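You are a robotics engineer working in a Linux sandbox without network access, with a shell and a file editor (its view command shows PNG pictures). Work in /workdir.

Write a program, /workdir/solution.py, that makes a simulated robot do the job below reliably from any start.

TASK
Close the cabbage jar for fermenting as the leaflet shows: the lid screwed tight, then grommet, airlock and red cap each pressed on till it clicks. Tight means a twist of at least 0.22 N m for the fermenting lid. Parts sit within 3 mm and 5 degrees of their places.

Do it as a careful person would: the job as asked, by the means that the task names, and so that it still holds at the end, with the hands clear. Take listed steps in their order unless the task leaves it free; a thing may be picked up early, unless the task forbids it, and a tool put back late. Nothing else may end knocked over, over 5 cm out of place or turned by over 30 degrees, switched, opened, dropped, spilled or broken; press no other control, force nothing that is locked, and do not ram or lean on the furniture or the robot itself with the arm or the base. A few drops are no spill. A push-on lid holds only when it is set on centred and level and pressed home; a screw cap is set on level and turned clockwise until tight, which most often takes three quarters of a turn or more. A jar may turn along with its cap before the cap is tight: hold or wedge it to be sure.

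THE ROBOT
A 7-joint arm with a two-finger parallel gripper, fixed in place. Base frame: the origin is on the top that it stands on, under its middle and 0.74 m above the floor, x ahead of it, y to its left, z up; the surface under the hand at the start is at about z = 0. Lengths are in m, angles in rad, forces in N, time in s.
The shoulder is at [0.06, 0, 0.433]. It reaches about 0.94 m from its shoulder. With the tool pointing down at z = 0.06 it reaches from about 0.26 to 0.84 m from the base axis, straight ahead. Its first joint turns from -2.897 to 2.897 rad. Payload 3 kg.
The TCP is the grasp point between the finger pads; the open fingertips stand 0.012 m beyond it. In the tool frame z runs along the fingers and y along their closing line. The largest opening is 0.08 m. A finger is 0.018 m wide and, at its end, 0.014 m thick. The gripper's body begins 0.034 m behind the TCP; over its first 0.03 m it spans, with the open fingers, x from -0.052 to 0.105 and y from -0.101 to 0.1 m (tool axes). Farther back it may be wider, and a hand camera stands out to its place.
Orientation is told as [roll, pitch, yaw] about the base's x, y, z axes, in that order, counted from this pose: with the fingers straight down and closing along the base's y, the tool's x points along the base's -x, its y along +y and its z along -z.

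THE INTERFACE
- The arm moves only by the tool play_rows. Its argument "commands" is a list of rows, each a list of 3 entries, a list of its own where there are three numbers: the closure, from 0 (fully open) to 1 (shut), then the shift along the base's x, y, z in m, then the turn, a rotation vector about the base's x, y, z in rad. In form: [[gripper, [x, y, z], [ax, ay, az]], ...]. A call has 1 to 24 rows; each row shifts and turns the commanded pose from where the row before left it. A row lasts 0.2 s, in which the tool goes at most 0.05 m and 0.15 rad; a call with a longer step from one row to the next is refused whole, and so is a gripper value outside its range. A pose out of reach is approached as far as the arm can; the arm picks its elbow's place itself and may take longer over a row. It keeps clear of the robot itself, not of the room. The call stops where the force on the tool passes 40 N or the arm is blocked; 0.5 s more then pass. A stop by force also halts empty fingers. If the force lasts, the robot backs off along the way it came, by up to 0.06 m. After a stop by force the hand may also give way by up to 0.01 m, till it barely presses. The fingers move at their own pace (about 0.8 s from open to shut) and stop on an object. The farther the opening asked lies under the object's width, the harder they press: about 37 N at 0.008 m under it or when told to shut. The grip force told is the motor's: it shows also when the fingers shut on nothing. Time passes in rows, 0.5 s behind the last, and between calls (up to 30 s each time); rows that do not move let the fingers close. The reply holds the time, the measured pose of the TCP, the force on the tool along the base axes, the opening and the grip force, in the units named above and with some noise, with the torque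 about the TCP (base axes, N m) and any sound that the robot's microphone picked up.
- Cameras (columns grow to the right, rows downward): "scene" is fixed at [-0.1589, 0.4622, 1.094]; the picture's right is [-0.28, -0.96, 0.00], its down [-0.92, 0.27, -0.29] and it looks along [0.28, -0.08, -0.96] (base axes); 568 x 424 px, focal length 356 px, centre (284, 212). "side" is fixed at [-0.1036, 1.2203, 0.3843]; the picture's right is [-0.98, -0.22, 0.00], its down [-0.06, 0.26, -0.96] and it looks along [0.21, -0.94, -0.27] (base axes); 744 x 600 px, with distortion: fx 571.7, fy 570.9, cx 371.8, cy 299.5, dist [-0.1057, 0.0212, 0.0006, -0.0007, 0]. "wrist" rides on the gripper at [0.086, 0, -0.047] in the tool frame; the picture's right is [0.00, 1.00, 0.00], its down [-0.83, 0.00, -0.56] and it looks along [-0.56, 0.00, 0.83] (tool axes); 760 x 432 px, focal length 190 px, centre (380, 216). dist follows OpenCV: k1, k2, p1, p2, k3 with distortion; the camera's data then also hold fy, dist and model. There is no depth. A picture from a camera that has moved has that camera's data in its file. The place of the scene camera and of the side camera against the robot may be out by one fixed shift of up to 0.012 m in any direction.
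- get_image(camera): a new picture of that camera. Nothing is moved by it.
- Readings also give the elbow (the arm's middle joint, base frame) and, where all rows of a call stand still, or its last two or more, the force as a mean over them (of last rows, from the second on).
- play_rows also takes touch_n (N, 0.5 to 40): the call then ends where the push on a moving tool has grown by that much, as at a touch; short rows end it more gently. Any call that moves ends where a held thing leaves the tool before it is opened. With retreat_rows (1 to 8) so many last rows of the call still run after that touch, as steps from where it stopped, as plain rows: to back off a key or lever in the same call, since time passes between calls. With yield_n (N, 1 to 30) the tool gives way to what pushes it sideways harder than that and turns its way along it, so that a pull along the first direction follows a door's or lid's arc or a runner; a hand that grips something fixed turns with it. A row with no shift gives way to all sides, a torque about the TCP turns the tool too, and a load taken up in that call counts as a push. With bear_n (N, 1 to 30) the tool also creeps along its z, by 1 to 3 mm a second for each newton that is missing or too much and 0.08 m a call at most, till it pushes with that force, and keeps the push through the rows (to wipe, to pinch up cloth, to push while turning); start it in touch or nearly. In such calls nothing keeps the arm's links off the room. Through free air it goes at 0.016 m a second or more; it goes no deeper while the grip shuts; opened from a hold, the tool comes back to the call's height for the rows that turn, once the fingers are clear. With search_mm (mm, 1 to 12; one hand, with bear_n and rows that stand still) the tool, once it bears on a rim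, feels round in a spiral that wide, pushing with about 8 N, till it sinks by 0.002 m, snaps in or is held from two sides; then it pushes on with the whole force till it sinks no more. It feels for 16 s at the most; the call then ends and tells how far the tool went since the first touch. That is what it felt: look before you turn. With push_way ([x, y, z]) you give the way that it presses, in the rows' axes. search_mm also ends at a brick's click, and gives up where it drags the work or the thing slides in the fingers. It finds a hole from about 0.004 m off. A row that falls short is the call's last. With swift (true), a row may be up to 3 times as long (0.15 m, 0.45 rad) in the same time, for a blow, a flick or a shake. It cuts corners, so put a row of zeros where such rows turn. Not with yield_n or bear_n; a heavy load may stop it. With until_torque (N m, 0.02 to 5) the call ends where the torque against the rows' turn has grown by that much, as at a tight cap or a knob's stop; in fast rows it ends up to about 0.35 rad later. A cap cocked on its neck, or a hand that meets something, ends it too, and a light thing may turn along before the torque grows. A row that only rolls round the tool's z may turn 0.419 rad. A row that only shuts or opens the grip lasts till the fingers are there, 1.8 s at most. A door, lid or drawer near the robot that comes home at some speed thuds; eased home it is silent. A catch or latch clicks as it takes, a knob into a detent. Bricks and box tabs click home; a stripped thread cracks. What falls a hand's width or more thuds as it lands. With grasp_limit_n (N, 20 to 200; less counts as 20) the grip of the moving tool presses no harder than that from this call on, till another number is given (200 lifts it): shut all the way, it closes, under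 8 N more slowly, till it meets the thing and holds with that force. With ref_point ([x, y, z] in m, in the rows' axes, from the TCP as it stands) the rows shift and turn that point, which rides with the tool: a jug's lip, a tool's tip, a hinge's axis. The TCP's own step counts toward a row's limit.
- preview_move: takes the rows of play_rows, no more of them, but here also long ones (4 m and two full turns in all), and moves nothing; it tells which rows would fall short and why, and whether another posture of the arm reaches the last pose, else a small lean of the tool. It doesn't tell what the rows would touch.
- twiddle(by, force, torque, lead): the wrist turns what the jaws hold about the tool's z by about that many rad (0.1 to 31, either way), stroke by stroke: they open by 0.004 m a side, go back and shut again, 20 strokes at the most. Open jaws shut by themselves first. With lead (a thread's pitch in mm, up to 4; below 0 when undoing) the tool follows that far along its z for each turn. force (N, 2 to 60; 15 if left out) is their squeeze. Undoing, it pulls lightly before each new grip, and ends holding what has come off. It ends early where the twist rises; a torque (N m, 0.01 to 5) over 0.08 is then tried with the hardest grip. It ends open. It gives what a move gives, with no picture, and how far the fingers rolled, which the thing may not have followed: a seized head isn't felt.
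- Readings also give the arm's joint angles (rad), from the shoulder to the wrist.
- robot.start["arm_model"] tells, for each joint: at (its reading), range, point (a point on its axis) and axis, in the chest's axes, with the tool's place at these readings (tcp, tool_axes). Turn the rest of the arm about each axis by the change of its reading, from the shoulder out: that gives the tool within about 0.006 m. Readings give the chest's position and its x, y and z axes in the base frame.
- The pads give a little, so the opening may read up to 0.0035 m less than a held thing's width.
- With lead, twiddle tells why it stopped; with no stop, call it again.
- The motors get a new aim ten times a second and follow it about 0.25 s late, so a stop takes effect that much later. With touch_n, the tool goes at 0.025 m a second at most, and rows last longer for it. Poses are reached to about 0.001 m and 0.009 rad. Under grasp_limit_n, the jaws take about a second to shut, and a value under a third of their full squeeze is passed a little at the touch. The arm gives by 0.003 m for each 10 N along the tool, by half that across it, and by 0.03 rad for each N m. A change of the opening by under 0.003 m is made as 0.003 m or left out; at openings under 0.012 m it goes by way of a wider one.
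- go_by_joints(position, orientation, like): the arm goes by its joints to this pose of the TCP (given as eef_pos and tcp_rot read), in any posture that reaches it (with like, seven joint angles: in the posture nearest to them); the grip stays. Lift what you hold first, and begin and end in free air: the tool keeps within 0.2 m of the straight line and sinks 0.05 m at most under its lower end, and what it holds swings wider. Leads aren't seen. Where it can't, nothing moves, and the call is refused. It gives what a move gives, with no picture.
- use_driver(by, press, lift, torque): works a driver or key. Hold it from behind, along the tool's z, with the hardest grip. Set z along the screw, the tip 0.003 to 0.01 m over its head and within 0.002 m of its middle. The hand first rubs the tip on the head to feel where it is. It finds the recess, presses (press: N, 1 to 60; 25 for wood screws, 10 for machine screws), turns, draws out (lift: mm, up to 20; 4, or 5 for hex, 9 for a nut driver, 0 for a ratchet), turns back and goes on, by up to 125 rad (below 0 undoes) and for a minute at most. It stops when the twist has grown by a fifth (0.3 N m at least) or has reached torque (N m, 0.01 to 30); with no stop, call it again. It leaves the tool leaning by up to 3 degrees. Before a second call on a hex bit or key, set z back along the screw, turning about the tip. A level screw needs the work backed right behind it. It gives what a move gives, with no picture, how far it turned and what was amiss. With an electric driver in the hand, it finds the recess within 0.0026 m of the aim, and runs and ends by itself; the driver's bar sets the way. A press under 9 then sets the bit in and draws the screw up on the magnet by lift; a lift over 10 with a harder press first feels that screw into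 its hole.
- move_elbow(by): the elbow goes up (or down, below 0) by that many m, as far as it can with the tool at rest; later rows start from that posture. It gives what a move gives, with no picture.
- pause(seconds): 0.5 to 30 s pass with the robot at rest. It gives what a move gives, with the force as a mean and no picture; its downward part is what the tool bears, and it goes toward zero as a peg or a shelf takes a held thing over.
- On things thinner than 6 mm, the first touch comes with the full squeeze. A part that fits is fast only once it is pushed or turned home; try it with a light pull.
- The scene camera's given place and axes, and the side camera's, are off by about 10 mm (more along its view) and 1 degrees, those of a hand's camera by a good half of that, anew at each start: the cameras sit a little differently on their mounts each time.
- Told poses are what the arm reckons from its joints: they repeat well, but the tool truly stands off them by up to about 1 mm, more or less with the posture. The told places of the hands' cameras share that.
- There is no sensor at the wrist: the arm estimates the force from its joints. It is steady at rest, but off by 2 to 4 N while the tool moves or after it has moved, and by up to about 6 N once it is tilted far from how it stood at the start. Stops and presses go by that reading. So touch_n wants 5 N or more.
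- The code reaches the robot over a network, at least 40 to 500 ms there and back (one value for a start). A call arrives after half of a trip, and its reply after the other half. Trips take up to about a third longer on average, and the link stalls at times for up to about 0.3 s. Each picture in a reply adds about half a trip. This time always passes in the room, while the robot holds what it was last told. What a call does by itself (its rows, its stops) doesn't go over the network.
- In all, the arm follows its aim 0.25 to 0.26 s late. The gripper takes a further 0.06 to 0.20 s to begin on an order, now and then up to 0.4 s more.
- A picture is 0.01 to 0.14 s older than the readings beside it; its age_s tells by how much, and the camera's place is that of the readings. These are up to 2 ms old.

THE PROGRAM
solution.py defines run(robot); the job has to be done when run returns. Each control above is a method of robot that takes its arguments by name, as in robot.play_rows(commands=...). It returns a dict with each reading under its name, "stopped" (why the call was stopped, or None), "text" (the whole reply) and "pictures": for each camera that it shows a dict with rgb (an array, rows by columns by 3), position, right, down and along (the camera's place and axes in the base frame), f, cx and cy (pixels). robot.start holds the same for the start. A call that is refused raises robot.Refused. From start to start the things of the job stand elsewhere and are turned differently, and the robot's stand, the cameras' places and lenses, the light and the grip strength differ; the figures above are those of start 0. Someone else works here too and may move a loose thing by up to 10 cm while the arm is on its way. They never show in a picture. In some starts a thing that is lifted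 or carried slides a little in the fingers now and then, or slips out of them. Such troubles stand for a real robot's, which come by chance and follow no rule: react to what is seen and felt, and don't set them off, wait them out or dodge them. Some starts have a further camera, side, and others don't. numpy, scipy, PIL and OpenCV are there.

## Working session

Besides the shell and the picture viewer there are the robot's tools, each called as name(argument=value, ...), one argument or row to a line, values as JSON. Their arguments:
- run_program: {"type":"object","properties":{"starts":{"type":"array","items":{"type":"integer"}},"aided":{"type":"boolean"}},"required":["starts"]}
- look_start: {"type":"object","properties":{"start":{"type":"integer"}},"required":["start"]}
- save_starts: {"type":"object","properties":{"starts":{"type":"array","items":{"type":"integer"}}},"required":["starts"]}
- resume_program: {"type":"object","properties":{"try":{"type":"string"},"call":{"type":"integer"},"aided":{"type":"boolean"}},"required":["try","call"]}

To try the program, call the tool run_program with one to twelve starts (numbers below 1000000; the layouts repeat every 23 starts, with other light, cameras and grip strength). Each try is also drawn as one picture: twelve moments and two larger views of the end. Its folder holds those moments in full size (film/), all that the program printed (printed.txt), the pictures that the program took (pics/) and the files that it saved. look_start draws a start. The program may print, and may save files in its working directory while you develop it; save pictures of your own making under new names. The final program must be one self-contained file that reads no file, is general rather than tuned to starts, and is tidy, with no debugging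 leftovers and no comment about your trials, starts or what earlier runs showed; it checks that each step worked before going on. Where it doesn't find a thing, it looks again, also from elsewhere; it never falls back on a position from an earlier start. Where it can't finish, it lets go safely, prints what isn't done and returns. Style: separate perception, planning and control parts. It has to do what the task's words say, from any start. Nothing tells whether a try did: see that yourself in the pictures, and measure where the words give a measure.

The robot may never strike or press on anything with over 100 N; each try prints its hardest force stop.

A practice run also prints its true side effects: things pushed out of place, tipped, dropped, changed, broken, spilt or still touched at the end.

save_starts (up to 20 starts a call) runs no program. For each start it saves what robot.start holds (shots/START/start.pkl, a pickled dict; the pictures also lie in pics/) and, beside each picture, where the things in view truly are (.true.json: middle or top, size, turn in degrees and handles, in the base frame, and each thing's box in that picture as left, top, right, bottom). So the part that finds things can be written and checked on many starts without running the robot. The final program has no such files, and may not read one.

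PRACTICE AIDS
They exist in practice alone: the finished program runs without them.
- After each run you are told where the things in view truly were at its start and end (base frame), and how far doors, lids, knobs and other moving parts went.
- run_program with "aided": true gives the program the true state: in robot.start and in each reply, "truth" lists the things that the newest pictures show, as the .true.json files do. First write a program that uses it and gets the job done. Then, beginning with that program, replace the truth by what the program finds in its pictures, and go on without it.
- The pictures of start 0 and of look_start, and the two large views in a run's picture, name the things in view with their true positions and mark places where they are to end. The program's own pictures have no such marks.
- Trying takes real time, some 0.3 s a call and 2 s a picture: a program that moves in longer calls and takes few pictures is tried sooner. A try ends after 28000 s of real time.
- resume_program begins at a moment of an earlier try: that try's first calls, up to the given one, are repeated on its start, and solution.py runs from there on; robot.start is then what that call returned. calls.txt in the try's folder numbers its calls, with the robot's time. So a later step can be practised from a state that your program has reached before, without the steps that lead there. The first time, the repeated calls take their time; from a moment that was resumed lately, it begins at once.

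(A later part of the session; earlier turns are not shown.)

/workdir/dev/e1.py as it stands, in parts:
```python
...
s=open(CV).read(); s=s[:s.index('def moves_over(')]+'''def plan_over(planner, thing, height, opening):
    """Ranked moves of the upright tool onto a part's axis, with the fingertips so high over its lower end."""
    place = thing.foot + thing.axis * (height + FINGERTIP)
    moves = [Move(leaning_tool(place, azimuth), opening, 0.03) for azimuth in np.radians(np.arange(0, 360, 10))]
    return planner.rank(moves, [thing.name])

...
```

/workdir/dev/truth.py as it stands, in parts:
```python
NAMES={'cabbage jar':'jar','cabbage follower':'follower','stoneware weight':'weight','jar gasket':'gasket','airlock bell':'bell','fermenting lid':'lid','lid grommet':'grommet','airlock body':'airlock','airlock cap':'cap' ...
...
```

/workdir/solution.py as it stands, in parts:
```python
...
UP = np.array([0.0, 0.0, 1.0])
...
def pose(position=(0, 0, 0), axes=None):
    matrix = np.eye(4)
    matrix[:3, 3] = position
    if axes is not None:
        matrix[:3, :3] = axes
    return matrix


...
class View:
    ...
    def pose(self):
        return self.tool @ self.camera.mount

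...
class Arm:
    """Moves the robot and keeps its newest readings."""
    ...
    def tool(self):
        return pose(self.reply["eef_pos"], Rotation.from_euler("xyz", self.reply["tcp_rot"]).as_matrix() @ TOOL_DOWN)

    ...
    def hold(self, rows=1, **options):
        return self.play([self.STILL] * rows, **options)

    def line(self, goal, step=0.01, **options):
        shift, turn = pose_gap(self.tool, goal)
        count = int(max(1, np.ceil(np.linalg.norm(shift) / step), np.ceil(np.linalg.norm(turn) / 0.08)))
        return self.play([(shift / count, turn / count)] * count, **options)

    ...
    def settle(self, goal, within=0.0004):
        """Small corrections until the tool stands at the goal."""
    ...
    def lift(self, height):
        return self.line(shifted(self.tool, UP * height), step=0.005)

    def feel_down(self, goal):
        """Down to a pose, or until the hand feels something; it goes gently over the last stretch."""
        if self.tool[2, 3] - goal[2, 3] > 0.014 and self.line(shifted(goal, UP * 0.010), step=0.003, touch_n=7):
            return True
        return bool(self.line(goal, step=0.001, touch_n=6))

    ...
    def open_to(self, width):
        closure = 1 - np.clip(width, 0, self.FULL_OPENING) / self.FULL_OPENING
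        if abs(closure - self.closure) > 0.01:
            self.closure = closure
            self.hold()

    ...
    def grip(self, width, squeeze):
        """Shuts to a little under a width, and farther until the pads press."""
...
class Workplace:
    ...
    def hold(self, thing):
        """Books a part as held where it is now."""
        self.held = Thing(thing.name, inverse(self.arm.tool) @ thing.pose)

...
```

```bash
cd /workdir; sed -n 100,200p runs/062_start70/printed.txt | cut -c1-330; grep -n "" runs/062_start70/calls.txt | awk -F: '{print $0}' | sed -n 1,3p
```

```text
  pic 76 fit grommet 1 conf 0.50 moved [ 2.1 -1.   0. ] err [ 1.9 -1.1 -1.3] tilt 1/3 w 0.0191
  pic 76 fit grommet 7 conf 0.50 moved [ 2.1 -1.   0. ] err [ 1.9 -1.1 -1.3] tilt 1/3 w 0.0191
set_on_jar grommet t 787.2 [ 0.3024 -0.1586  0.0923]
  pic 77 fit grommet 1 conf 0.67 moved [-1.4 -1.6  1.7] err [ 0.6 -0.5 -0. ] tilt 3/4 w 0.0191
  pic 77 stack lid conf [0.45] moved [ 0.4 -0.4  0. ] err [ 0.5 -0.2 -0.4] tilt 0/0
  pic 78 fit grommet 1 conf 0.58 moved [-0.5 -0.8  0.7] err [-1.  -1.1  0.3] tilt 1/1 w 0.0228
  pic 78 stack lid conf [0.45] moved [-0.1  0.1  0. ] err [ 0.4 -0.1 -0.4] tilt 0/0
   stop t 805.4 [0.3842, 0.2547, 0.1902] [-1.5, -1.4, 0.8] stopped in row 5: the force on the tool changed by as much as was aske
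   bear {'bear_n': 7, 'push_way': [0, 0, -1]} [0.3836, 0.2546, 0.185] [-2.3, -0.5, 2.9]
let_go t 807.2 [0.3836 0.2546 0.185 ]
inspect grommet t 810.6 [0.384  0.2546 0.2142]
  pic 80 fit grommet 1 conf 0.55 moved [-0.4  0.4 -0. ] err [-0.  -0.8 -0.1] tilt 1/0 w 0.0799
press_home grommet t 823.3 [0.3833 0.253  0.2415]
   stop t 838.6 [0.3833, 0.2531, 0.1931] [-1.1, 0.3, 0.5] stopped in row 10: the force on the tool changed by as much as was ask
   HEARD snap t 856.7 [0.383, 0.2526, 0.1916] [-2.0, -0.2, 21.4]
   press 0.0(-1,+1,1) 0.1(-1,+1,3) 0.1(-0,+1,5) 0.1(-0,+1,5) 0.1(-1,+1,8) 0.2(-2,+1,11) 0.2(-2,+1,13) 0.2(-2,+1,13) 0.3(-1,+1,15) 0.3(-2,+1,18) 0.4(-3,+1,20) 0.4(-3,+1,20) 1.5(-2,+1,21) 1.4(-1,-0,11) 0.5(+1,-1,2) catches 1
take airlock t 861.5 [0.3835 0.2525 0.2229]
airlock: FORCED
recover airlock t 874.0 [0.601  0.1517 0.0892]
find_again airlock t 878.0 [0.6008 0.1514 0.139 ]
  pic 83 fallen airlock (array([0.575, 0.158, 0.018]), 'err [-0.2  0.1 -0.2] tilt 90/90')
  pic 86 fallen airlock (array([0.575, 0.158, 0.018]), 'err [ 0.   0.2 -0.2] tilt 90/90')
take airlock t 919.9 [0.5751 0.1582 0.0858]
  pic 87 fit airlock 2 conf 0.59 moved [-0.8  0.8  0. ] err [-0.8  1.  -0.2] tilt 90/90 w 0.0560
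  pic 88 fit airlock 1 conf 0.66 moved [-0.8  0.8  0. ] err [-1.5  1.9 -0.2] tilt 90/90 w 0.0351
set_on_jar airlock t 945.7 [0.5997 0.1518 0.0891]
  pic 89 fit airlock 1 conf 0.68 moved [ 0.7 -0.1  1.5] err [ 1.2 -1.1 -0.4] tilt 1/1 w 0.0351
  pic 89 stack lid+grommet conf [nan nan] moved [0. 0. 0.] err [ 0.4 -1.1 -0.4] tilt 0/0
  pic 90 fit airlock 1 conf 0.69 moved [-0.1 -0.1 -0.2] err [ 1.4 -0.4 -0.5] tilt 1/1 w 0.0351
  pic 90 stack lid+grommet conf [0.28  nan] moved [0.6 1.3 0. ] err [ 1.   0.2 -0.4] tilt 0/0
   stop t 967.5 [0.384, 0.2566, 0.2444] [-0.2, -0.6, 6.0] stopped in row 5: the force on the tool changed by as much as was aske
   bear {'bear_n': 7, 'push_way': [0, 0, -1]} [0.384, 0.2566, 0.2444] [-0.5, -0.7, 5.2]
   stop t 975.1 [0.3849, 0.2553, 0.2282] [-1.0, -0.4, 6.7] stopped in row 5: it sank and bears again, or is held from two sides; 
   bear {'bear_n': 7, 'push_way': [0, 0, -1], 'search_mm': 4} [0.3849, 0.2553, 0.2282] [-1.0, -0.4, 6.7]
let_go t 975.1 [0.3849 0.2553 0.2282]
inspect airlock t 978.9 [0.3851 0.2557 0.2671]
  pic 92 fit airlock 1 conf 0.69 moved [-0.3 -0.8  0.2] err [ 0.6 -0.6  0.2] tilt 0/0 w 0.0800
press_home airlock t 992.7 [0.3838 0.2542 0.301 ]
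   stop t 1005.5 [0.3844, 0.2548, 0.2532] [-0.7, -0.5, 1.3] stopped in row 10: the force on the tool changed by as much as was ask
   HEARD snap t 1019.5 [0.3844, 0.2544, 0.2519] [-1.5, -1.3, 15.6]
   press 0.0(-1,-0,1) 0.1(+1,-0,3) 0.1(-0,-1,6) 0.1(-0,-0,6) 0.2(+0,-0,8) 0.3(-1,-0,11) 0.3(-0,+0,13) 0.2(+0,+0,13) 0.3(-1,+0,15) 1.3(-2,-0,16) 1.3(+0,+0,8) 0.3(+1,-1,1) catches 2
take bell t 1024.5 [0.3843 0.2543 0.283 ]
  pic 93 fit bell 1 conf 0.84 moved [0.  1.5 0. ] err [ 0.1  0.9 -0.5] tilt 0/0 w 0.0412
  pic 94 fit bell 1 conf 0.63 moved [0.4 0.1 0. ] err [ 0.4  1.  -0.5] tilt 0/0 w 0.0203
set_on_jar bell t 1051.6 [ 0.3293 -0.2178  0.1085]
  pic 95 fit bell 1 conf 0.76 moved [1.7 0.  1.8] err [2.  0.1 0.8] tilt 0/0 w 0.0203
  pic 95 stack airlock conf [0.63] moved [-0.3 -0.6  0. ] err [ 0.7 -0.4  1. ] tilt 0/0
  pic 96 fit bell 1 conf 0.74 moved [ 0.1 -0.1  0.4] err [2.4 0.6 1.5] tilt 0/0 w 0.0203
  pic 96 stack airlock conf [0.56] moved [-0.1 -0.1  0. ] err [ 0.6 -0.5  1. ] tilt 0/0
let_go t 1076.6 [0.3813 0.2534 0.2545]
inspect bell t 1080.4 [0.3814 0.2531 0.2992]
  pic 98 blue at 0.247 False
  pic 98 blue at 0.227 True
press_home bell t 1097.6 [0.3835 0.2534 0.2853]
take cap t 1097.6 [0.3835 0.2534 0.2853]
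  pic 99 fit cap 1 conf 0.83 moved [0.3 0.9 0. ] err [0.2 1.  0. ] tilt 0/0 w 0.0620
  pic 100 fit cap 1 conf 0.76 moved [0.5 0.5 0. ] err [-0.3  1.5  0.1] tilt 0/0 w 0.0412
set_on_jar cap t 1124.2 [ 0.4276 -0.1724  0.0851]
  pic 101 fit cap 1 conf 0.85 moved [-0.  -0.9  0.7] err [-0.7 -1.4  0.7] tilt 0/0 w 0.0412
  pic 101 stack airlock conf [0.59] moved [-0.  -1.1  0. ] err [ 0.6 -1.6  1. ] tilt 0/0
  pic 102 fit cap 1 conf 0.81 moved [ 0.2  0.1 -0.5] err [-0.2 -1.3 -0. ] tilt 0/0 w 0.0412
  pic 102 stack airlock conf [0.69] moved [-0.2  0.   0. ] err [ 0.3 -1.6  1. ] tilt 0/0
let_go t 1144.5 [0.3842 0.2538 0.2501]
   HEARD pop t 1145.7 [0.3853, 0.2539, 0.2492] [-1.6, -0.6, 0.5]
inspect cap t 1147.7 [0.385  0.2536 0.277 ]
  pic 104 fit cap 1 conf 0.70 moved [0.3 0.1 0.2] err [-0.4 -0.5 -0.8] tilt 1/0 w 0.0800
press_home cap t 1158.2 [0.3835 0.2522 0.3045]
   stop t 1173.6 [0.3845, 0.2534, 0.2575] [-0.8, -0.7, 3.0] stopped in row 8: the force on the tool changed by as much as was aske
   HEARD snap t 1184.8 [0.3841, 0.2528, 0.256] [-0.1, 0.6, 10.4]
   press -0.1(-0,+1,2) 0.2(+0,+1,4) 0.3(-0,+1,6) 0.3(-0,+1,6) 0.4(-0,+1,8) 0.6(-0,+1,11) 0.6(-0,+1,11) 1.5(+0,+1,10) 1.3(+1,+2,5) 0.2(-0,+1,-1) catches 2
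reseat t 1189.8 [0.3832 0.253  0.2872]
let_go t 1202.1 [0.3835 0.2525 0.2489]
   stop t 1213.5 [0.383, 0.2527, 0.2564] [-0.2, -1.4, 2.0] stopped in row 9: the force on the tool changed by as much as was aske
   press 0.0(-1,-1,2) 0.1(-1,+0,2) 0.2(-1,+0,5) 0.2(+0,+1,6) 0.3(-1,+1,7) 0.3(-0,-0,9) 0.4(-1,+0,12) 0.4(-1,+0,12) 0.5(+1,-1,15) 0.5(+0,-0,17) 0.7(-0,-1,19) 0.6(-0,-0,20) 1.0(+0,-1,21) 1.7(-3,-2,23) 1.8(-3,-2,25) 1.8(-1,-2,24) 1.8(-1,-2,26) 1.9(-2,-0,29) 1.9(-3,-1,32) 1.7(+0,+1,14) 0.4(+0,+0,-0) catches 2
reseat t 1245.1 [0.3826 0.2525 0.2862]
let_go t 1256.8 [0.3834 0.2524 0.2495]
   stop t 1271.5 [0.3834, 0.2531, 0.2564] [0.1, -0.3, 2.3] stopped in row 9: the force on the tool changed by as much as was aske
   press 0.0(-0,-0,1) 0.2(-0,+0,3) 0.3(-0,-0,5) 0.3(-0,-0,5) 0.4(+0,-0,7) 0.3(+0,+1,10) 0.4(+0,+1,12) 0.4(+0,+1,13) 0.5(-0,+2,15) 0.5(+0,+0,16) 0.6(-1,+1,18) 0.6(-1,+1,18) 0.9(-1,+0,21) 1.8(-2,-1,21) 1.8(-3,-0,22) 1.8(-3,+0,24) 1.8(-3,-1,26) 1.9(-2,+1,27) 1.9(-2,-1,29) 1.9(-2,-1,29) 1.9(-3,+0,31) 1.7(+0,+1,16) 0.4(+0,+0,-0) catc
reseat t 1305.9 [0.3827 0.2524 0.2868]
let_go t 1317.5 [0.3834 0.2529 0.2491]
   stop t 1332.1 [0.3845, 0.253, 0.2563] [1.0, 0.8, 1.3] stopped in row 11: the force on the tool changed by as much as was ask
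   press 0.0(+1,-1,1) 0.2(+1,-1,3) 0.3(+1,-1,5) 0.3(+1,-1,8) 0.3(+1,-0,8) 0.4(+1,+0,10) 0.3(-1,-1,12) 0.3(-0,-1,12) 0.4(-0,-0,14) 0.5(-1,-0,16) 0.5(-1,-1,19) 0.5(-1,-1,19) 0.6(-0,+0,22) 1.4(+1,+1,21) 1.5(+1,-0,24) 1.5(+1,+0,24) 1.5(-1,+1,26) 1.6(+0,-1,28) 1.6(+0,-1,31) 1.6(-0,-1,33) 1.4(+2,+0,17) 0.5(-0,+1,0) catches 2
cap: it did not click
recover cap t 1365.1 [0.3831 0.252  0.286 ]
find_jar_again cap t 1369.1 [0.3835 0.2522 0.3358]
  pic 106 stack airlock conf [0.56] moved [0.2 1.  0. ] err [ 0.6 -0.6  1. ] tilt 0/0
  pic 106 fit cap 1 conf 0.63 moved [-0.4  0.1 -1.9] err [ 0.2 -0.5  0.1] tilt 2/0 w 0.0800
press_home cap t 1379.2 [0.383  0.2525 0.3048]
   stop t 1395.4 [0.3838, 0.254, 0.255] [1.0, 1.4, 1.8] stopped in row 10: the force on the tool changed by as much as was ask
   press 0.0(+2,+1,1) 0.0(+1,+0,4) 0.1(+1,+1,6) 0.1(+1,+1,7) 0.2(+0,+1,9) 0.2(-0,+1,11) 0.2(+0,+1,11) 0.2(+0,+0,13) 0.3(+0,+0,15) 0.3(-1,+0,17) 0.4(-1,+0,20) 0.3(+0,+1,19) 0.4(+1,-1,21) 0.4(-1,+0,24) 0.4(-0,+1,26) 0.4(-0,+1,26) 0.4(+0,-1,28) 0.5(-0,-0,30) 0.5(+1,+1,32) 0.3(+1,+1,16) 0.0(-1,+0,2) catches 2
reseat t 1427.0 [0.3837 0.2535 0.2851]
   stop t 1439.0 [0.3837, 0.2539, 0.2505] [0.1, 0.0, 0.9] stopped in row 5: the force on the tool changed by as much as was aske
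let_go t 1439.0 [0.3837 0.2539 0.2505]
   stop t 1453.1 [0.3836, 0.253, 0.2564] [-0.1, -0.2, 1.2] stopped in row 8: the force on the tool changed by as much as was aske
   press 0.0(-0,-0,1) 0.1(+0,-0,3) 0.1(+0,-0,3) 0.2(+0,-0,5) 0.3(+0,-0,7) 0.3(-0,-1,10) 0.5(-1,-1,12) 0.5(-1,-0,12) 0.6(-1,-1,14) 0.7(-1,-1,17) 0.7(-1,-1,17) 0.7(-1,+0,19) 1.0(-1,-0,22) 1.7(-0,+0,22) 1.7(-0,+0,22) 1.7(-2,+1,25) 1.7(-1,-1,26) 1.8(-3,+1,29) 1.8(-2,-1,31) 1.8(-2,-1,31) 1.8(-3,-0,33) 1.6(+1,+0,15) 0.6(+1,-1,1) catch
reseat t 1487.5 [0.3837 0.2536 0.2866]
let_go t 1499.5 [0.3832 0.2539 0.2494]
   stop t 1513.7 [0.384, 0.2532, 0.2564] [0.3, -1.3, 0.1] stopped in row 8: the force on the tool changed by as much as was aske
   press 0.0(-0,-1,0) 0.1(-1,-1,2) 0.1(-1,-1,2) 0.2(-0,-1,5) 0.3(-1,-1,8) 0.3(-0,-1,11) 0.4(+0,-1,13) 0.4(+0,-1,13) 0.5(+0,-1,15) 0.5(+0,-2,17) 1.0(-1,-1,19) 0.6(-1,-0,19) 0.8(-1,-1,20) 1.8(-2,-2,22) 1.8(-1,-2,22) 1.8(-2,-2,25) 1.8(-2,-0,27) 1.9(-2,-2,29) 1.9(-2,-3,31) 1.7(+1,+0,14) 0.4(+1,+0,-0) catches 2
reseat t 1545.4 [0.383  0.2525 0.2864]
let_go t 1557.2 [0.3844 0.2533 0.2497]
1:1 2.1 s go_by_joints
2:2 4.3 s go_by_joints
3:3 5.5 s play_rows
```

```bash
cd /workdir; grep -l "HEARD pop" runs/*/printed.txt; for f in $(grep -l "HEARD pop" runs/0[45]*/printed.txt runs/06*/printed.txt); do echo == $f; grep -n -B6 -A6 "HEARD pop" $f | cut -c1-250 | head -40; done
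```

```text
runs/029_start0/printed.txt
runs/029_start10/printed.txt
runs/029_start3/printed.txt
runs/029_start5/printed.txt
runs/029_start6/printed.txt
runs/029_start8/printed.txt
runs/036_start7/printed.txt
runs/048_start14/printed.txt
runs/048_start17/printed.txt
runs/058_start52/printed.txt
runs/062_start70/printed.txt
== runs/048_start14/printed.txt
135-set_on_jar cap t 846.4 [ 0.2461 -0.2499  0.085 ]
136-   REFUSED [-0.8   0.47 -0.31  2.81 -0.86 -0.18 -3.19] [-0.49 -0.51 -0.55  2.97 -0.43  0.66 -3.59]
137-  pic 75 fit cap 1 conf 0.83 moved [ 0.8 -0.2  0.4] err [-0.2 -1.2  0.7] tilt 0/0 w 0.0410
138-  pic 75 stack airlock conf [0.69] moved [-0.4  0.1  0. ] err [ 1.4 -0.1  0. ] tilt 0/0
139-  pic 76 fit cap 1 conf 0.83 moved [ 0.  -0.3  0.4] err [ 0.3 -1.2  0.4] tilt 0/0 w 0.0410
140-  pic 76 stack airlock conf [0.66] moved [ 0.1 -0.1  0. ] err [ 1.5 -0.2  0. ] tilt 0/0
141:   HEARD pop t 873.3 [0.5288, -0.04, 0.2487] [-2.3, 0.7, -0.5]
142-let_go t 873.3 [ 0.5288 -0.04    0.2487]
143-   HEARD snap t 874.5 [0.5286, -0.0401, 0.2491] [-1.6, 0.3, -0.7]
144-inspect cap t 876.5 [ 0.5282 -0.0403  0.2753]
145-  pic 78 fit cap 1 conf 0.84 moved [-0.2  0.2 -0.9] err [ 1.3 -0.1  0.1] tilt 1/0 w 0.0800
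146-press_home cap t 890.4 [ 0.529  -0.0404  0.3046]
147-   HEARD snap t 907.8 [0.5291, -0.0407, 0.2568] [-2.8, 0.2, -0.2]
== runs/048_start17/printed.txt
120-  pic 69 fit airlock 1 conf 0.69 moved [ 0.2 -0.2 -0.1] err [0.8 0.  0.5] tilt 0/2 w 0.0354
121-  pic 69 stack lid+grommet conf [0.36 0.43] moved [0.  0.3 0. ] err [ 1.9 -0.6 -0.4] tilt 0/0
122-   stop t 678.1 [0.4285, -0.3623, 0.2455] [-0.4, 0.4, 1.0] stopped in row 6: the force on the tool changed by as much as was aske
123-   bear {'bear_n': 7, 'push_way': [0, 0, -1]} [0.4282, -0.3621, 0.2404] [-0.9, -1.4, 1.7]
124-   bear {'bear_n': 7, 'push_way': [0, 0, -1], 'search_mm': 4} [0.4306, -0.3665, 0.2283] [3.7, 7.9, 9.6]
125-let_go t 698.2 [ 0.4306 -0.3665  0.2283]
126:   HEARD pop t 700.5 [0.4311, -0.3667, 0.2299] [-0.3, -0.4, 1.8]
127-inspect airlock t 702.8 [ 0.428  -0.3693  0.2659]
128-  pic 71 fit airlock 1 conf 0.74 moved [-1.8  0.8  1.5] err [ 0.1  0.2 -0.5] tilt 0/0 w 0.0800
129-press_home airlock t 720.7 [ 0.4299 -0.3615  0.3014]
130-   stop t 735.0 [0.4303, -0.3623, 0.2544] [-0.7, 0.4, 3.9] stopped in row 7: the force on the tool changed by as much as was aske
131-   HEARD snap t 750.9 [0.4302, -0.3615, 0.2529] [0.1, 0.5, 18.6]
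132-   press 0.0(-1,-0,4) 0.1(-1,+0,6) 0.1(-1,+1,6) 0.1(-1,+0,8) 0.2(-3,+1,9) 0.3(-1,+1,11) 0.3(-1,+1,11) 0.3(-1,+1,13) 0.4(-2,+1,15) 0.5(-2,+1,17) 0.7(-2,-0,19) 0.6(-1,+0,19) 1.5(-0,+0,19) 1.3(-1,+0,11) 0.3(-2,+1,2) catches 1
--
154-  pic 81 fit cap 1 conf 0.84 moved [0.1 0.4 0. ] err [0.8 1.  0. ] tilt 0/0 w 0.0409
155-set_on_jar cap t 888.1 [ 0.1364 -0.651   0.0854]
156-  pic 82 fit cap 1 conf 0.79 moved [ 0.8 -0.9  0.6] err [-0.8 -1.   0.7] tilt 0/0 w 0.0409
157-  pic 82 stack airlock conf [0.72] moved [ 0.6 -1.5  0. ] err [ 1.2 -1.   0. ] tilt 0/0
158-  pic 83 fit cap 1 conf 0.79 moved [ 0.5  0.1 -0.1] err [-0.1 -1.1  0.5] tilt 0/0 w 0.0409
159-  pic 83 stack airlock conf [0.65] moved [0.5 0.4 0. ] err [ 1.7 -0.7  0. ] tilt 0/0
160:   HEARD pop t 905.8 [0.4297, -0.3608, 0.249] [-1.1, 1.8, 0.9]
161-let_go t 905.8 [ 0.4297 -0.3608  0.249 ]
162-   HEARD snap t 906.8 [0.4292, -0.3602, 0.2487] [-1.2, 1.9, 1.8]
163-inspect cap t 908.6 [ 0.4289 -0.3605  0.2758]
164-  pic 85 fit cap 1 conf 0.78 moved [-1.  -0.2 -0.7] err [0.7 0.1 0.3] tilt 2/0 w 0.0800
165-press_home cap t 919.8 [ 0.4297 -0.3616  0.3051]
166-   HEARD snap t 932.1 [0.4297, -0.3621, 0.2563] [-2.8, 0.8, 2.7]
== runs/058_start52/printed.txt
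129-  pic 64 fit cap 1 conf 0.62 moved [ 0.1 -0.2  0. ] err [ 1.6 -0.4 -0. ] tilt 0/0 w 0.0412
130-set_on_jar cap t 783.6 [0.4513 0.0835 0.0856]
131-  pic 65 fit cap 1 conf 0.76 moved [-0.3 -0.8  0.4] err [1.5 0.1 0.3] tilt 0/0 w 0.0412
132-  pic 65 stack airlock conf [0.55] moved [1.9 2.  0. ] err [1.7 0.8 0. ] tilt 0/0
133-  pic 66 fit cap 1 conf 0.76 moved [ 0.2 -0.2  0.4] err [ 1.1 -0.6  0.9] tilt 0/0 w 0.0412
134-  pic 66 stack airlock conf [0.48] moved [0.2 0.2 0. ] err [1.9 1.1 0. ] tilt 0/0
135:   HEARD pop t 802.0 [0.4316, 0.5456, 0.2489] [0.2, -1.0, 1.0]
136-let_go t 802.0 [0.4316 0.5456 0.2489]
137-   HEARD snap t 803.1 [0.4312, 0.5447, 0.2487] [0.2, -0.2, 0.6]
138-inspect cap t 805.0 [0.4317 0.545  0.275 ]
139-  pic 68 fit cap 1 conf 0.81 moved [-1.1 -1.8  0.4] err [ 1.8 -0.7  1.4] tilt 3/0 w 0.0800
140-press_home cap t 815.2 [0.4325 0.544  0.3051]
141-   stop t 826.8 [0.432, 0.5446, 0.2569] [-0.3, -0.9, 1.2] stopped in row 9: the force on the tool changed by as much as was aske
== runs/062_start70/printed.txt
157-set_on_jar cap t 1124.2 [ 0.4276 -0.1724  0.0851]
158-  pic 101 fit cap 1 conf 0.85 moved [-0.  -0.9  0.7] err [-0.7 -1.4  0.7] tilt 0/0 w 0.0412
159-  pic 101 stack airlock conf [0.59] moved [-0.  -1.1  0. ] err [ 0.6 -1.6  1. ] tilt 0/0
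160-  pic 102 fit cap 1 conf 0.81 moved [ 0.2  0.1 -0.5] err [-0.2 -1.3 -0. ] tilt 0/0 w 0.0412
161-  pic 102 stack airlock conf [0.69] moved [-0.2  0.   0. ] err [ 0.3 -1.6  1. ] tilt 0/0
162-let_go t 1144.5 [0.3842 0.2538 0.2501]
163:   HEARD pop t 1145.7 [0.3853, 0.2539, 0.2492] [-1.6, -0.6, 0.5]
164-inspect cap t 1147.7 [0.385  0.2536 0.277 ]
165-  pic 104 fit cap 1 conf 0.70 moved [0.3 0.1 0.2] err [-0.4 -0.5 -0.8] tilt 1/0 w 0.0800
166-press_home cap t 1158.2 [0.3835 0.2522 0.3045]
167-   stop t 1173.6 [0.3845, 0.2534, 0.2575] [-0.8, -0.7, 3.0] stopped in row 8: the force on the tool changed by as much as was aske
168-   HEARD snap t 1184.8 [0.3841, 0.2528, 0.256] [-0.1, 0.6, 10.4]
169-   press -0.1(-0,+1,2) 0.2(+0,+1,4) 0.3(-0,+1,6) 0.3(-0,+1,6) 0.4(-0,+1,8) 0.6(-0,+1,11) 0.6(-0,+1,11) 1.5(+0,+1,10) 1.3(+1,+2,5) 0.2(-0,+1,-1) catches 2
```

```bash
cd /workdir; cat runs/*/printed.txt | grep -o "HEARD.* t [0-9]" | sed 's/ t [0-9]$//' | sort | uniq -c; grep -h "HEARD in picture" runs/*/printed.txt | sort | uniq -c; cat dev/probe_pop.py; echo ------; cat dev/probe_pry.py; echo -----; cat dev/probe_pull.py; echo ----; cat dev/truth.py; grep -n " 11[234][0-9]\.[0-9] s" runs/062_start70/calls.txt
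```

```text
     11 HEARD pop
    168 HEARD snap
      1 HEARD snap, pop
     77 HEARD thud
      3 HEARD thud, thud
_no=Arm._note
def _note(self,r):
    if r.get('heard'): print('   HEARD',r['heard'],r['clock'],r['eef_pos'],r['contact_force'])
    if '40 N' in (r['stopped'] or ''): print('   40N',r['clock'],r['eef_pos'])
    return _no(self,r)
Arm._note=_note
def run(robot):
    arm=Arm(robot); Z=np.zeros(3)
    o=robot.get_image(camera='wrist'); t={NAMES.get(t['name']):t for t in o['truth']}
    c=np.array(t['cap']['centre'])*(1,1,0); out=unit(c); b=bearing_of(-arm.tool[:3,0]); print(b-bearing_of(c),arm.joints); side=np.cross(UP,out)
    rng=np.random.default_rng(0)
    def goto(g): arm.line(g,step=0.01); arm.settle(g); assert np.abs(arm.tool-g).max()<0.02,(arm.reply['text'],g)
    def press(k,az,forces,w=0,until=None,off=0):
        arm.open_to(w); g=leaning_tool(c+UP*0.262+off*out+rng.normal(0,0.0008,3)*(1,1,0),b+az); goto(shifted(g,UP*0.01)); goto(g)
        ev=''; arm.line(shifted(g,-UP*0.009),step=0.0006,touch_n=5)
        if arm.reply.get('heard'): ev+=' touch:'+str(arm.reply['heard'])
        ev+=' T%.1f'%(arm.tool[2,3]*1000-250)
        for f in forces:
            arm.hold(5,bear_n=f,push_way=unit(-UP-k*out).tolist()); F=np.array(arm.reply['contact_force'])
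            ev+=' %d(%+.0f,%+.0f,%.0f;%.1f)'%(f,F@out,F@side,F[2],arm.tool[2,3]*1000-250)
            if arm.reply.get('heard'):
                ev+=str(arm.reply['heard']).upper()
                break
        arm.line(shifted(arm.tool,unit(UP+k*out)*0.016),step=0.002)
        if arm.reply.get('heard'): ev+=' off:'+str(arm.reply['heard']).upper()
        return ev
    def reset():
        for _ in range(2):
            arm.open_to(0.055); g=leaning_tool(c+UP*0.247,b); goto(shifted(g,UP*0.02)); goto(g); arm.open_to(0.039); arm.hold(2); arm.line(shifted(arm.tool,UP*0.004),step=0.001); arm.open_to(0.055); arm.lift(0.02)
            ev=press(0.3,0,(8,12,15,18,21,24,27,30)); print('    reset',ev)
            if 'SNAP' in ev and 'POP' not in ev: return
    for k,az,w in [(0.3,0,0),(0.3,0.3,0),(0.45,0,0),(0.15,0,0),(0,0,0),(0.3,-0.3,0)]:
        ev=press(k,az,(8,12,16,20,25,30),w); print(k,az,w,ev)
        if 'POP' in ev.upper(): reset()
    arm.open_to(0.055); g=leaning_tool(c+UP*0.247,b); goto(shifted(g,UP*0.02)); goto(g); arm.open_to(0.039); arm.hold(2); arm.line(shifted(arm.tool,UP*0.008),step=0.001)
------
def run(robot):
    arm=Arm(robot); Z=np.zeros(3)
    def T():
        o=robot.get_image(camera='wrist'); return {NAMES.get(t['name']):t for t in o['truth']}
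    def z():
        t=T(); return {k:(t[k]['centre'],t[k]['tilt']) for k in ('airlock','grommet') if k in t}
    def rep(tag): print(tag,arm.reply.get('heard'),arm.reply['eef_pos'],arm.reply.get('mean force'),arm.reply['wrist_torque'])
    arm.open_to(0.044); t=T(); R=arm.tool[:3,:3]; y=R[:,1]*(1,1,0); print(y)
    c=np.array(t['airlock']['centre'])*(1,1,0)
    goal=pose(c+UP*0.246,R)
    arm.line(goal,step=0.004); arm.settle(goal); arm.line(shifted(goal,y*0.003))
    for i in range(16):
        arm.play([(y*0.0004,Z),(Z,Z),(Z,Z),(Z,Z)]); rep('side')
        if arm.reply.get('heard'): break
    print(z())
    def press():
        arm.lift(0.012); arm.open_to(0.022); g=pose(c+UP*0.258,R); arm.line(g); arm.settle(g); arm.feel_down(shifted(g,-UP*0.009))
        for f in (10,16,22,27,30):
            arm.hold(6,bear_n=f); rep(f)
        arm.hold(4,bear_n=10); arm.lift(0.008)
    arm.line(goal); press()
    for h in (0.002,0.006):
        arm.open_to(0.046); arm.line(goal); arm.settle(goal); arm.open_to(0.033); arm.hold(2)
        arm.line(shifted(arm.tool,UP*h),step=0.001); arm.hold(3); rep('lifted'); print(z()); arm.open_to(0.046); print(z())
        press()
-----
def run(robot):
    arm=Arm(robot)
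    def T():
        o=robot.get_image(camera='wrist'); return {NAMES.get(t['name']):t for t in o['truth']}
    def z():
        t=T(); return {k:(t[k]['centre'],t[k]['tilt']) for k in ('cap','airlock','grommet') if k in t}
    arm.open_to(0.06); t=T(); print(z())
    goal=pose(np.array(t['cap']['centre'])+UP*0.009,arm.tool[:3,:3])
    arm.line(goal,step=0.004); arm.settle(goal); arm.open_to(0); arm.hold(3)
    print(arm.reply.get('heard'),arm.reply['contact_force'],z())
    for i in range(14):
        arm.play([(UP*0.001,np.zeros(3)),(np.zeros(3),)*2,(np.zeros(3),)*2])
        print(arm.reply.get('heard'),arm.reply['eef_pos'][2],arm.reply['contact_force'], z() if i in(4,13) else '')
----
NAMES={'cabbage jar':'jar','cabbage follower':'follower','stoneware weight':'weight','jar gasket':'gasket','airlock bell':'bell','fermenting lid':'lid','lid grommet':'grommet','airlock body':'airlock','airlock cap':'cap','sauerkraut leaflet':'leaflet','airlock block':'block','gasket rest':'rest'}
def true_things(L):
    out={}
    for t in L:
        if t['name'] not in NAMES: continue
        n=NAMES[t['name']]; y=np.radians(t['yaw']); c=np.array(t['centre'])
        R=rotation(UP*y)
        if t['tilt']>60 and n=='airlock': R=R@rotation([0,np.pi/2,0])
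        out[n]=Thing(n,pose(c-R[:,2]*t['size'][2]/2,R)); out[n].tilt=t['tilt']
    if 'gasket' in out and 'rest' not in out and out['gasket'].foot[2]<0.02: out['rest']=Thing('rest',shifted(out['gasket'].pose,[0,0,-0.016]))
    if 'leaflet' in out: out['wall']=Thing('wall',out['leaflet'].pose)
    return out
636:636 1120.2 s get_image
637:637 1124.2 s play_rows
638:638 1126.4 s go_by_joints
639:639 1128.5 s go_by_joints
640:640 1130.5 s go_by_joints
641:641 1131.5 s go_by_joints
642:642 1132.7 s play_rows
643:643 1133.0 s get_image
644:644 1135.1 s play_rows
645:645 1136.3 s play_rows
646:646 1136.6 s get_image
647:647 1137.9 s play_rows
648:648 1138.9 s play_rows
649:649 1139.9 s play_rows
650:650 1140.9 s play_rows
651:651 1144.5 s play_rows
652:652 1145.7 s play_rows
653:653 1147.7 s play_rows
654:654 1149.1 s play_rows
```

```bash
cd /workdir; ls -d runs/* | sed 's/_start.*//' | sort | uniq -c | tail -35 | tr '\n' ' '; echo; for d in runs/03[0-9]_* ; do if grep -q "pop" $d/printed.txt; then echo == $d; grep -n "pop\|snap" $d/printed.txt | cut -c1-200 | head -12; fi; done
```

```text
      1 runs/028      12 runs/029       1 runs/030       1 runs/031       1 runs/032       1 runs/033       1 runs/034       1 runs/035       1 runs/036       1 runs/037       1 runs/038       1 runs/039       1 runs/040       1 runs/041       1 runs/042       1 runs/043       1 runs/044       1 runs/045       3 runs/046       1 runs/047       8 runs/048       1 runs/049       1 runs/050       6 runs/051       7 runs/052       1 runs/053       4 runs/054       1 runs/055       6 runs/056       6 runs/057      12 runs/058       1 runs/059      12 runs/060       1 runs/061       3 runs/062 
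== runs/031_start7
5:pop 0.2513 [-0.8, 0.0, -0.2] 
== runs/032_start7
5:side pop [0.427, 0.1462, 0.2467] [0.85, -0.11, -1.42] [0.18, 0.06, -0.1]
17:22 snap [0.4266, 0.1499, 0.2519] [-2.3, -0.7, 21.39] [-0.13, 0.18, 0.08]
24:16 snap [0.4264, 0.1508, 0.2519] [0.48, 0.7, 14.91] [-0.16, 0.27, -0.03]
== runs/036_start7
5:   HEARD pop 874.3 [0.4262, 0.1515, 0.2713] [0.3, 1.0, 0.0]
```

```bash
cd /workdir; cat runs/032_start7/printed.txt | cut -c1-220; echo; cat runs/031_start7/printed.txt | cut -c1-220; echo; cat runs/036_start7/printed.txt | cut -c1-260
```

```text
[ 0.50086048 -0.86552804  0.        ]
side None [0.4269, 0.1467, 0.2458] [0.75, 0.29, -1.13] [0.0, 0.09, -0.07]
side None [0.4269, 0.1467, 0.2458] [0.8, 0.31, -1.13] [-0.01, 0.06, -0.07]
side None [0.4269, 0.1467, 0.2458] [0.8, 0.3, -1.14] [0.0, 0.08, -0.08]
side pop [0.427, 0.1462, 0.2467] [0.85, -0.11, -1.42] [0.18, 0.06, -0.1]
{'airlock': ([0.425, 0.15, 0.201], 0), 'grommet': ([0.425, 0.15, 0.171], 0)}
10 None [0.4257, 0.1507, 0.252] [-1.33, -1.09, 9.73] [-0.01, 0.33, -0.07]
16 None [0.4259, 0.1505, 0.252] [-1.5, -0.36, 15.49] [0.04, 0.38, -0.06]
22 None [0.4259, 0.1506, 0.252] [-2.13, -1.83, 21.22] [0.01, 0.42, -0.07]
27 None [0.4261, 0.1507, 0.2519] [-3.76, -2.97, 26.59] [0.0, 0.44, -0.07]
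30 None [0.4262, 0.1507, 0.2519] [-5.18, -3.59, 30.36] [-0.02, 0.44, -0.08]
lifted None [0.4249, 0.1496, 0.2483] [0.17, -0.19, -0.09] [0.08, -0.06, -0.12]
{'airlock': ([0.425, 0.15, 0.203], 0), 'grommet': ([0.425, 0.15, 0.173], 0)}
{'airlock': ([0.425, 0.15, 0.202], 0), 'grommet': ([0.425, 0.15, 0.172], 0)}
10 None [0.426, 0.1497, 0.2533] [0.17, 1.85, 8.73] [0.02, 0.11, 0.13]
16 None [0.4268, 0.1506, 0.2527] [-0.64, 0.64, 15.39] [-0.03, 0.08, 0.01]
22 snap [0.4266, 0.1499, 0.2519] [-2.3, -0.7, 21.39] [-0.13, 0.18, 0.08]
27 None [0.4268, 0.1499, 0.2519] [-4.11, -1.89, 26.62] [-0.16, 0.21, 0.09]
30 None [0.427, 0.1499, 0.2519] [-5.1, -2.39, 30.0] [-0.16, 0.25, 0.11]
lifted None [0.4255, 0.1498, 0.2513] [2.27, 0.85, 0.16] [0.08, 0.12, 0.02]
{'airlock': ([0.425, 0.15, 0.207], 0), 'grommet': ([0.425, 0.15, 0.177], 0)}
{'airlock': ([0.425, 0.15, 0.202], 0), 'grommet': ([0.425, 0.15, 0.172], 0)}
10 None [0.4258, 0.1503, 0.2533] [-0.23, 1.63, 9.56] [-0.09, 0.12, -0.09]
16 snap [0.4264, 0.1508, 0.2519] [0.48, 0.7, 14.91] [-0.16, 0.27, -0.03]
22 None [0.4265, 0.1506, 0.2518] [-0.41, 1.1, 21.22] [-0.1, 0.31, -0.06]
27 None [0.4266, 0.1507, 0.2518] [-2.7, -0.59, 26.37] [-0.16, 0.34, -0.05]
30 None [0.4268, 0.1506, 0.2518] [-3.16, 0.4, 29.49] [-0.12, 0.37, -0.03]

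{'cap': ([0.425, 0.15, 0.238], 0), 'airlock': ([0.425, 0.15, 0.201], 0), 'grommet': ([0.425, 0.15, 0.171], 0)}
None [-0.2, 1.6, -1.8] {'cap': ([0.425, 0.15, 0.238], 0), 'airlock': ([0.425, 0.15, 0.201], 0), 'grommet': ([0.425, 0.15, 0.171], 0)}
None 0.2466 [0.8, 1.9, -5.0] 
None 0.2467 [0.7, 1.8, -8.3] 
pop 0.2513 [-0.8, 0.0, -0.2] 
None 0.2509 [1.0, 0.9, -0.8] 
None 0.2518 [1.3, 1.3, -0.9] {'cap': ([0.425, 0.15, 0.243], 0), 'airlock': ([0.425, 0.15, 0.201], 0), 'grommet': ([0.425, 0.15, 0.171], 0)}
None 0.2527 [1.2, 0.7, -0.3] 
None 0.2536 [0.7, 2.2, -1.4] 
None 0.2547 [0.9, 1.5, -1.8] 
None 0.2557 [0.3, 2.0, -1.5] 
None 0.2564 [1.4, 3.0, 0.1] 
None 0.2573 [0.4, 2.1, -1.5] 
None 0.2583 [0.6, 1.1, -0.6] 
None 0.2592 [-0.2, 1.1, -0.6] 
None 0.2604 [-0.6, 2.2, -0.9] {'cap': ([0.425, 0.15, 0.252], 0), 'airlock': ([0.425, 0.15, 0.201], 0), 'grommet': ([0.425, 0.15, 0.171], 0)}

-2.9662926144540442 [ 0.414 -0.3   -0.024  2.697 -0.016  0.742 -3.253]
0.3 0 0  T6.4 8(+3,+0,7;6.2) 12(+2,+0,11;6.2) 16(+3,+1,16;6.3) 20(+3,+0,19;6.3) 25(+2,+1,25;6.2) 30(+2,-1,30;6.1)
   40N 872.8 [0.4254, 0.1504, 0.2565]
0.3 0.3 0  T6.5 8(+2,+1,8;6.3) 12(+0,+1,11;6.2) 16(+1,+2,16;6.2) 20(+1,+0,20;6.1) 25(+1,+1,25;6.0) 30(-1,-1,32;6.0)
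   HEARD pop 874.3 [0.4262, 0.1515, 0.2713] [0.3, 1.0, 0.0]
0.45 0 0  T7.7 8(+3,+1,7;7.5) 12(+3,+1,11;7.3) 16(+4,+1,16;7.2) 20(+4,+1,20;7.0) 25(+7,+1,24;6.2) 30(+7,+1,30;6.2)
0.15 0 0  T6.5 8(-0,-1,9;6.3) 12(+0,+0,11;6.3) 16(-2,+0,16;6.2) 20(-1,+2,20;6.1) 25(-2,+1,25;6.1) 30(-4,-0,33;5.9)
0 0 0  T6.3 8(+1,-1,9;6.1) 12(-0,-1,12;6.1) 16(-0,-1,15;6.0) 20(-1,-1,20;5.9) 25(-3,-1,25;6.1) 30(-3,-0,30;6.1)
0.3 -0.3 0  T6.5 8(+2,+1,6;6.3) 12(+1,+1,12;6.2) 16(+2,+1,18;6.2) 20(+2,+1,21;6.1) 25(+1,+2,28;6.0) 30(+1,+0,30;6.0)
```

```bash
cd /workdir; awk '$2>1183 && $2<1204' runs/062_start70/calls.txt; for s in 0 10 3 5 6 8; do echo == $s; grep -n "HEARD\|^press_home\|^reseat" runs/029_start$s/printed.txt | tail -7 | cut -c1-150; done; sed -n 126,150p runs/048_start17/printed.txt | cut -c1-250
```

```text
677 1183.4 s play_rows
678 1184.8 s play_rows
679 1186.2 s play_rows
680 1187.5 s play_rows
681 1189.8 s play_rows
682 1191.4 s play_rows
683 1192.4 s go_by_joints
684 1195.5 s play_rows
685 1196.8 s play_rows
686 1198.1 s play_rows
687 1200.1 s play_rows
688 1202.1 s play_rows
689 1203.3 s play_rows
== 0
87:press_home grommet t 437.9 [0.2999 0.4017 0.2408]
91:   HEARD snap t 455.2
138:press_home airlock t 700.2 [0.3006 0.403  0.3007]
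142:   HEARD snap t 721.7
174:press_home cap t 845.7 [0.3007 0.4021 0.3049]
175:   HEARD snap t 858.2
178:   HEARD pop t 862.0
== 10
148:press_home grommet t 740.6 [ 0.4034 -0.1377  0.2407]
152:   HEARD snap t 758.0
180:press_home airlock t 890.4 [ 0.4029 -0.1376  0.301 ]
184:   HEARD snap t 911.9
211:   HEARD pop t 1025.9
217:press_home cap t 1047.0 [ 0.4021 -0.1364  0.3045]
219:   HEARD snap t 1063.1
== 3
97:press_home grommet t 542.3 [0.6811 0.1183 0.2406]
102:   HEARD snap t 560.8
128:press_home airlock t 678.8 [0.6813 0.1186 0.3012]
132:   HEARD snap t 696.0
166:press_home cap t 830.7 [0.6822 0.119  0.3046]
167:   HEARD snap t 839.8
171:   HEARD pop t 845.3
== 5
113:press_home grommet t 575.5 [0.6181 0.1709 0.2407]
117:   HEARD snap t 592.9
143:press_home airlock t 727.1 [0.6185 0.1708 0.3013]
147:   HEARD snap t 744.4
181:press_home cap t 885.1 [0.6191 0.1711 0.305 ]
182:   HEARD snap t 900.3
186:   HEARD pop t 906.2
== 6
99:press_home grommet t 491.5 [0.4292 0.5434 0.241 ]
103:   HEARD snap t 505.3
120:press_home airlock t 568.0 [0.4288 0.5443 0.301 ]
124:   HEARD snap t 581.2
153:   HEARD snap t 692.1
157:press_home cap t 704.0 [0.4292 0.5444 0.3054]
159:   HEARD pop t 716.0
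== 8
196:press_home grommet t 894.9 [0.3105 0.2119 0.2407]
198:   HEARD snap t 905.9
227:press_home airlock t 1043.1 [0.3105 0.2104 0.3011]
231:   HEARD snap t 1061.1
263:press_home cap t 1181.5 [0.311  0.2122 0.3053]
265:   HEARD snap t 1191.7
267:   HEARD pop t 1193.7
   HEARD pop t 700.5 [0.4311, -0.3667, 0.2299] [-0.3, -0.4, 1.8]
inspect airlock t 702.8 [ 0.428  -0.3693  0.2659]
  pic 71 fit airlock 1 conf 0.74 moved [-1.8  0.8  1.5] err [ 0.1  0.2 -0.5] tilt 0/0 w 0.0800
press_home airlock t 720.7 [ 0.4299 -0.3615  0.3014]
   stop t 735.0 [0.4303, -0.3623, 0.2544] [-0.7, 0.4, 3.9] stopped in row 7: the force on the tool changed by as much as was aske
   HEARD snap t 750.9 [0.4302, -0.3615, 0.2529] [0.1, 0.5, 18.6]
   press 0.0(-1,-0,4) 0.1(-1,+0,6) 0.1(-1,+1,6) 0.1(-1,+0,8) 0.2(-3,+1,9) 0.3(-1,+1,11) 0.3(-1,+1,11) 0.3(-1,+1,13) 0.4(-2,+1,15) 0.5(-2,+1,17) 0.7(-2,-0,19) 0.6(-1,+0,19) 1.5(-0,+0,19) 1.3(-1,+0,11) 0.3(-2,+1,2) catches 1
reseat t 755.4 [ 0.4295 -0.3617  0.2841]
let_go t 764.4 [ 0.4294 -0.3619  0.2334]
   stop t 776.9 [0.4312, -0.3616, 0.2532] [-2.4, 0.9, 2.4] stopped in row 9: the force on the tool changed by as much as was aske
   HEARD snap t 794.0 [0.4308, -0.3613, 0.252] [-1.1, 2.3, 20.1]
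   press -0.2(-2,-1,2) 0.0(-2,-1,4) 0.1(-2,-1,7) 0.1(-2,-1,7) 0.2(-1,-1,8) 0.1(-2,-1,10) 0.2(-2,-1,12) 0.2(-1,-1,12) 0.2(-3,+0,14) 0.3(-3,-0,16) 0.3(-2,+0,18) 0.3(-2,+0,18) 0.4(-2,+0,20) 1.2(-2,+1,20) 1.1(+0,-0,9) 0.5(-1,-1,2) catches 2
take bell t 798.2 [ 0.43   -0.3613  0.2828]
  pic 72 fit bell 1 conf 0.86 moved [-0.3  0.4  0. ] err [ 0.5  0.2 -0.5] tilt 0/0 w 0.0408
  pic 73 fit bell 1 conf 0.61 moved [-0.3  0.2  0. ] err [ 0.1  0.4 -0.5] tilt 0/0 w 0.0408
  pic 74 fit bell 1 conf 0.64 moved [-0.3  0.1  0. ] err [-0.1  0.5 -0.5] tilt 0/0 w 0.0199
set_on_jar bell t 824.0 [ 0.37   -0.748   0.1107]
  pic 75 fit bell 1 conf 0.70 moved [ 0.4  1.  -1.3] err [ 0.3  1.4 -1.9] tilt 0/0 w 0.0199
  pic 75 stack airlock conf [0.75] moved [-1.1  1.   0. ] err [0.8 0.3 0. ] tilt 0/0
  pic 76 fit bell 1 conf 0.69 moved [-0.2  0.4  0.1] err [-0.5  1.6 -1.4] tilt 0/0 w 0.0199
  pic 76 stack airlock conf [0.7] moved [-0.2  0.2  0. ] err [0.6 0.5 0. ] tilt 0/0
let_go t 843.9 [ 0.4299 -0.3632  0.2591]
inspect bell t 847.3 [ 0.4298 -0.3632  0.3032]
  pic 78 top_shown 0.88
press_home bell t 863.4 [ 0.428  -0.3603  0.2855]
```

```bash
cd /workdir; cat > /tmp/probe.py <<'EOF'
_no=Arm._note
def _note(self,r):
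    if r.get('heard'): print('   HEARD',r['heard'],r['clock'],r['eef_pos'],r['contact_force'])
    return _no(self,r)
Arm._note=_note
_pr=Arm.press
def _press(self,most):
    pl=Arm.play; rows=[]; z=self.tool[2,3]
    def play(s,steps,**o):
        r=pl(s,steps,**o); F=s.force; rows.append('%.1f(%.0f)'%((z-s.tool[2,3])*1000,F[2])); return r
    Arm.play=play
    try: _pr(self,most)
    finally: Arm.play=pl; print('   press from %.4f'%z,' '.join(rows))
Arm.press=_press
def run(robot):
    arm=Arm(robot); Z=np.zeros(3)
    def T():
        o=robot.get_image(camera='wrist'); return {NAMES.get(t['name']):t for t in o['truth']}
    def z():
        t=T(); return {k:(t[k]['centre'],t[k]['tilt'],t[k]['yaw']) for k in ('cap','airlock','grommet','lid') if k in t}
    R=arm.tool[:3,:3]; c=np.array([0.3838,0.2535,0])
    def goto(h): g=pose(c+UP*h,R); arm.line(g,step=0.004); arm.settle(g)
    def press():
        goto(0.27); arm.open_to(0); goto(0.265); arm.feel_down(pose(c+UP*0.25,R)); arm.press(30); arm.lift(0.015); arm.open_to(0.054)
    def pull(h):
        arm.open_to(0.054); goto(0.248); arm.grip(0.042,0.003); arm.hold(3); f0=arm.force; rows=[]
        for i in range(h):
            arm.play([(UP*0.001,Z),(Z,Z),(Z,Z)]); rows.append('%.1f(%.1f)'%(arm.tool[2,3]*1000-248,(arm.force-f0)[2]))
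            if (arm.force-f0)[2]<-5: break
        print('  pull',' '.join(rows)); print('  up',z())
        arm.feel_down(pose(c+UP*0.2485,R)); arm.open_to(0.054); arm.lift(0.02); print('  let go',z())
    arm.open_to(0.054); print(z())
    press(); print(z())
    pull(4); press(); print(z())
    pull(10); press(); print(z())
    pull(4); press(); print(z())
EOF
cat src/*.py dev/truth.py /tmp/probe.py > solution.py
```

```text
(no output)
```

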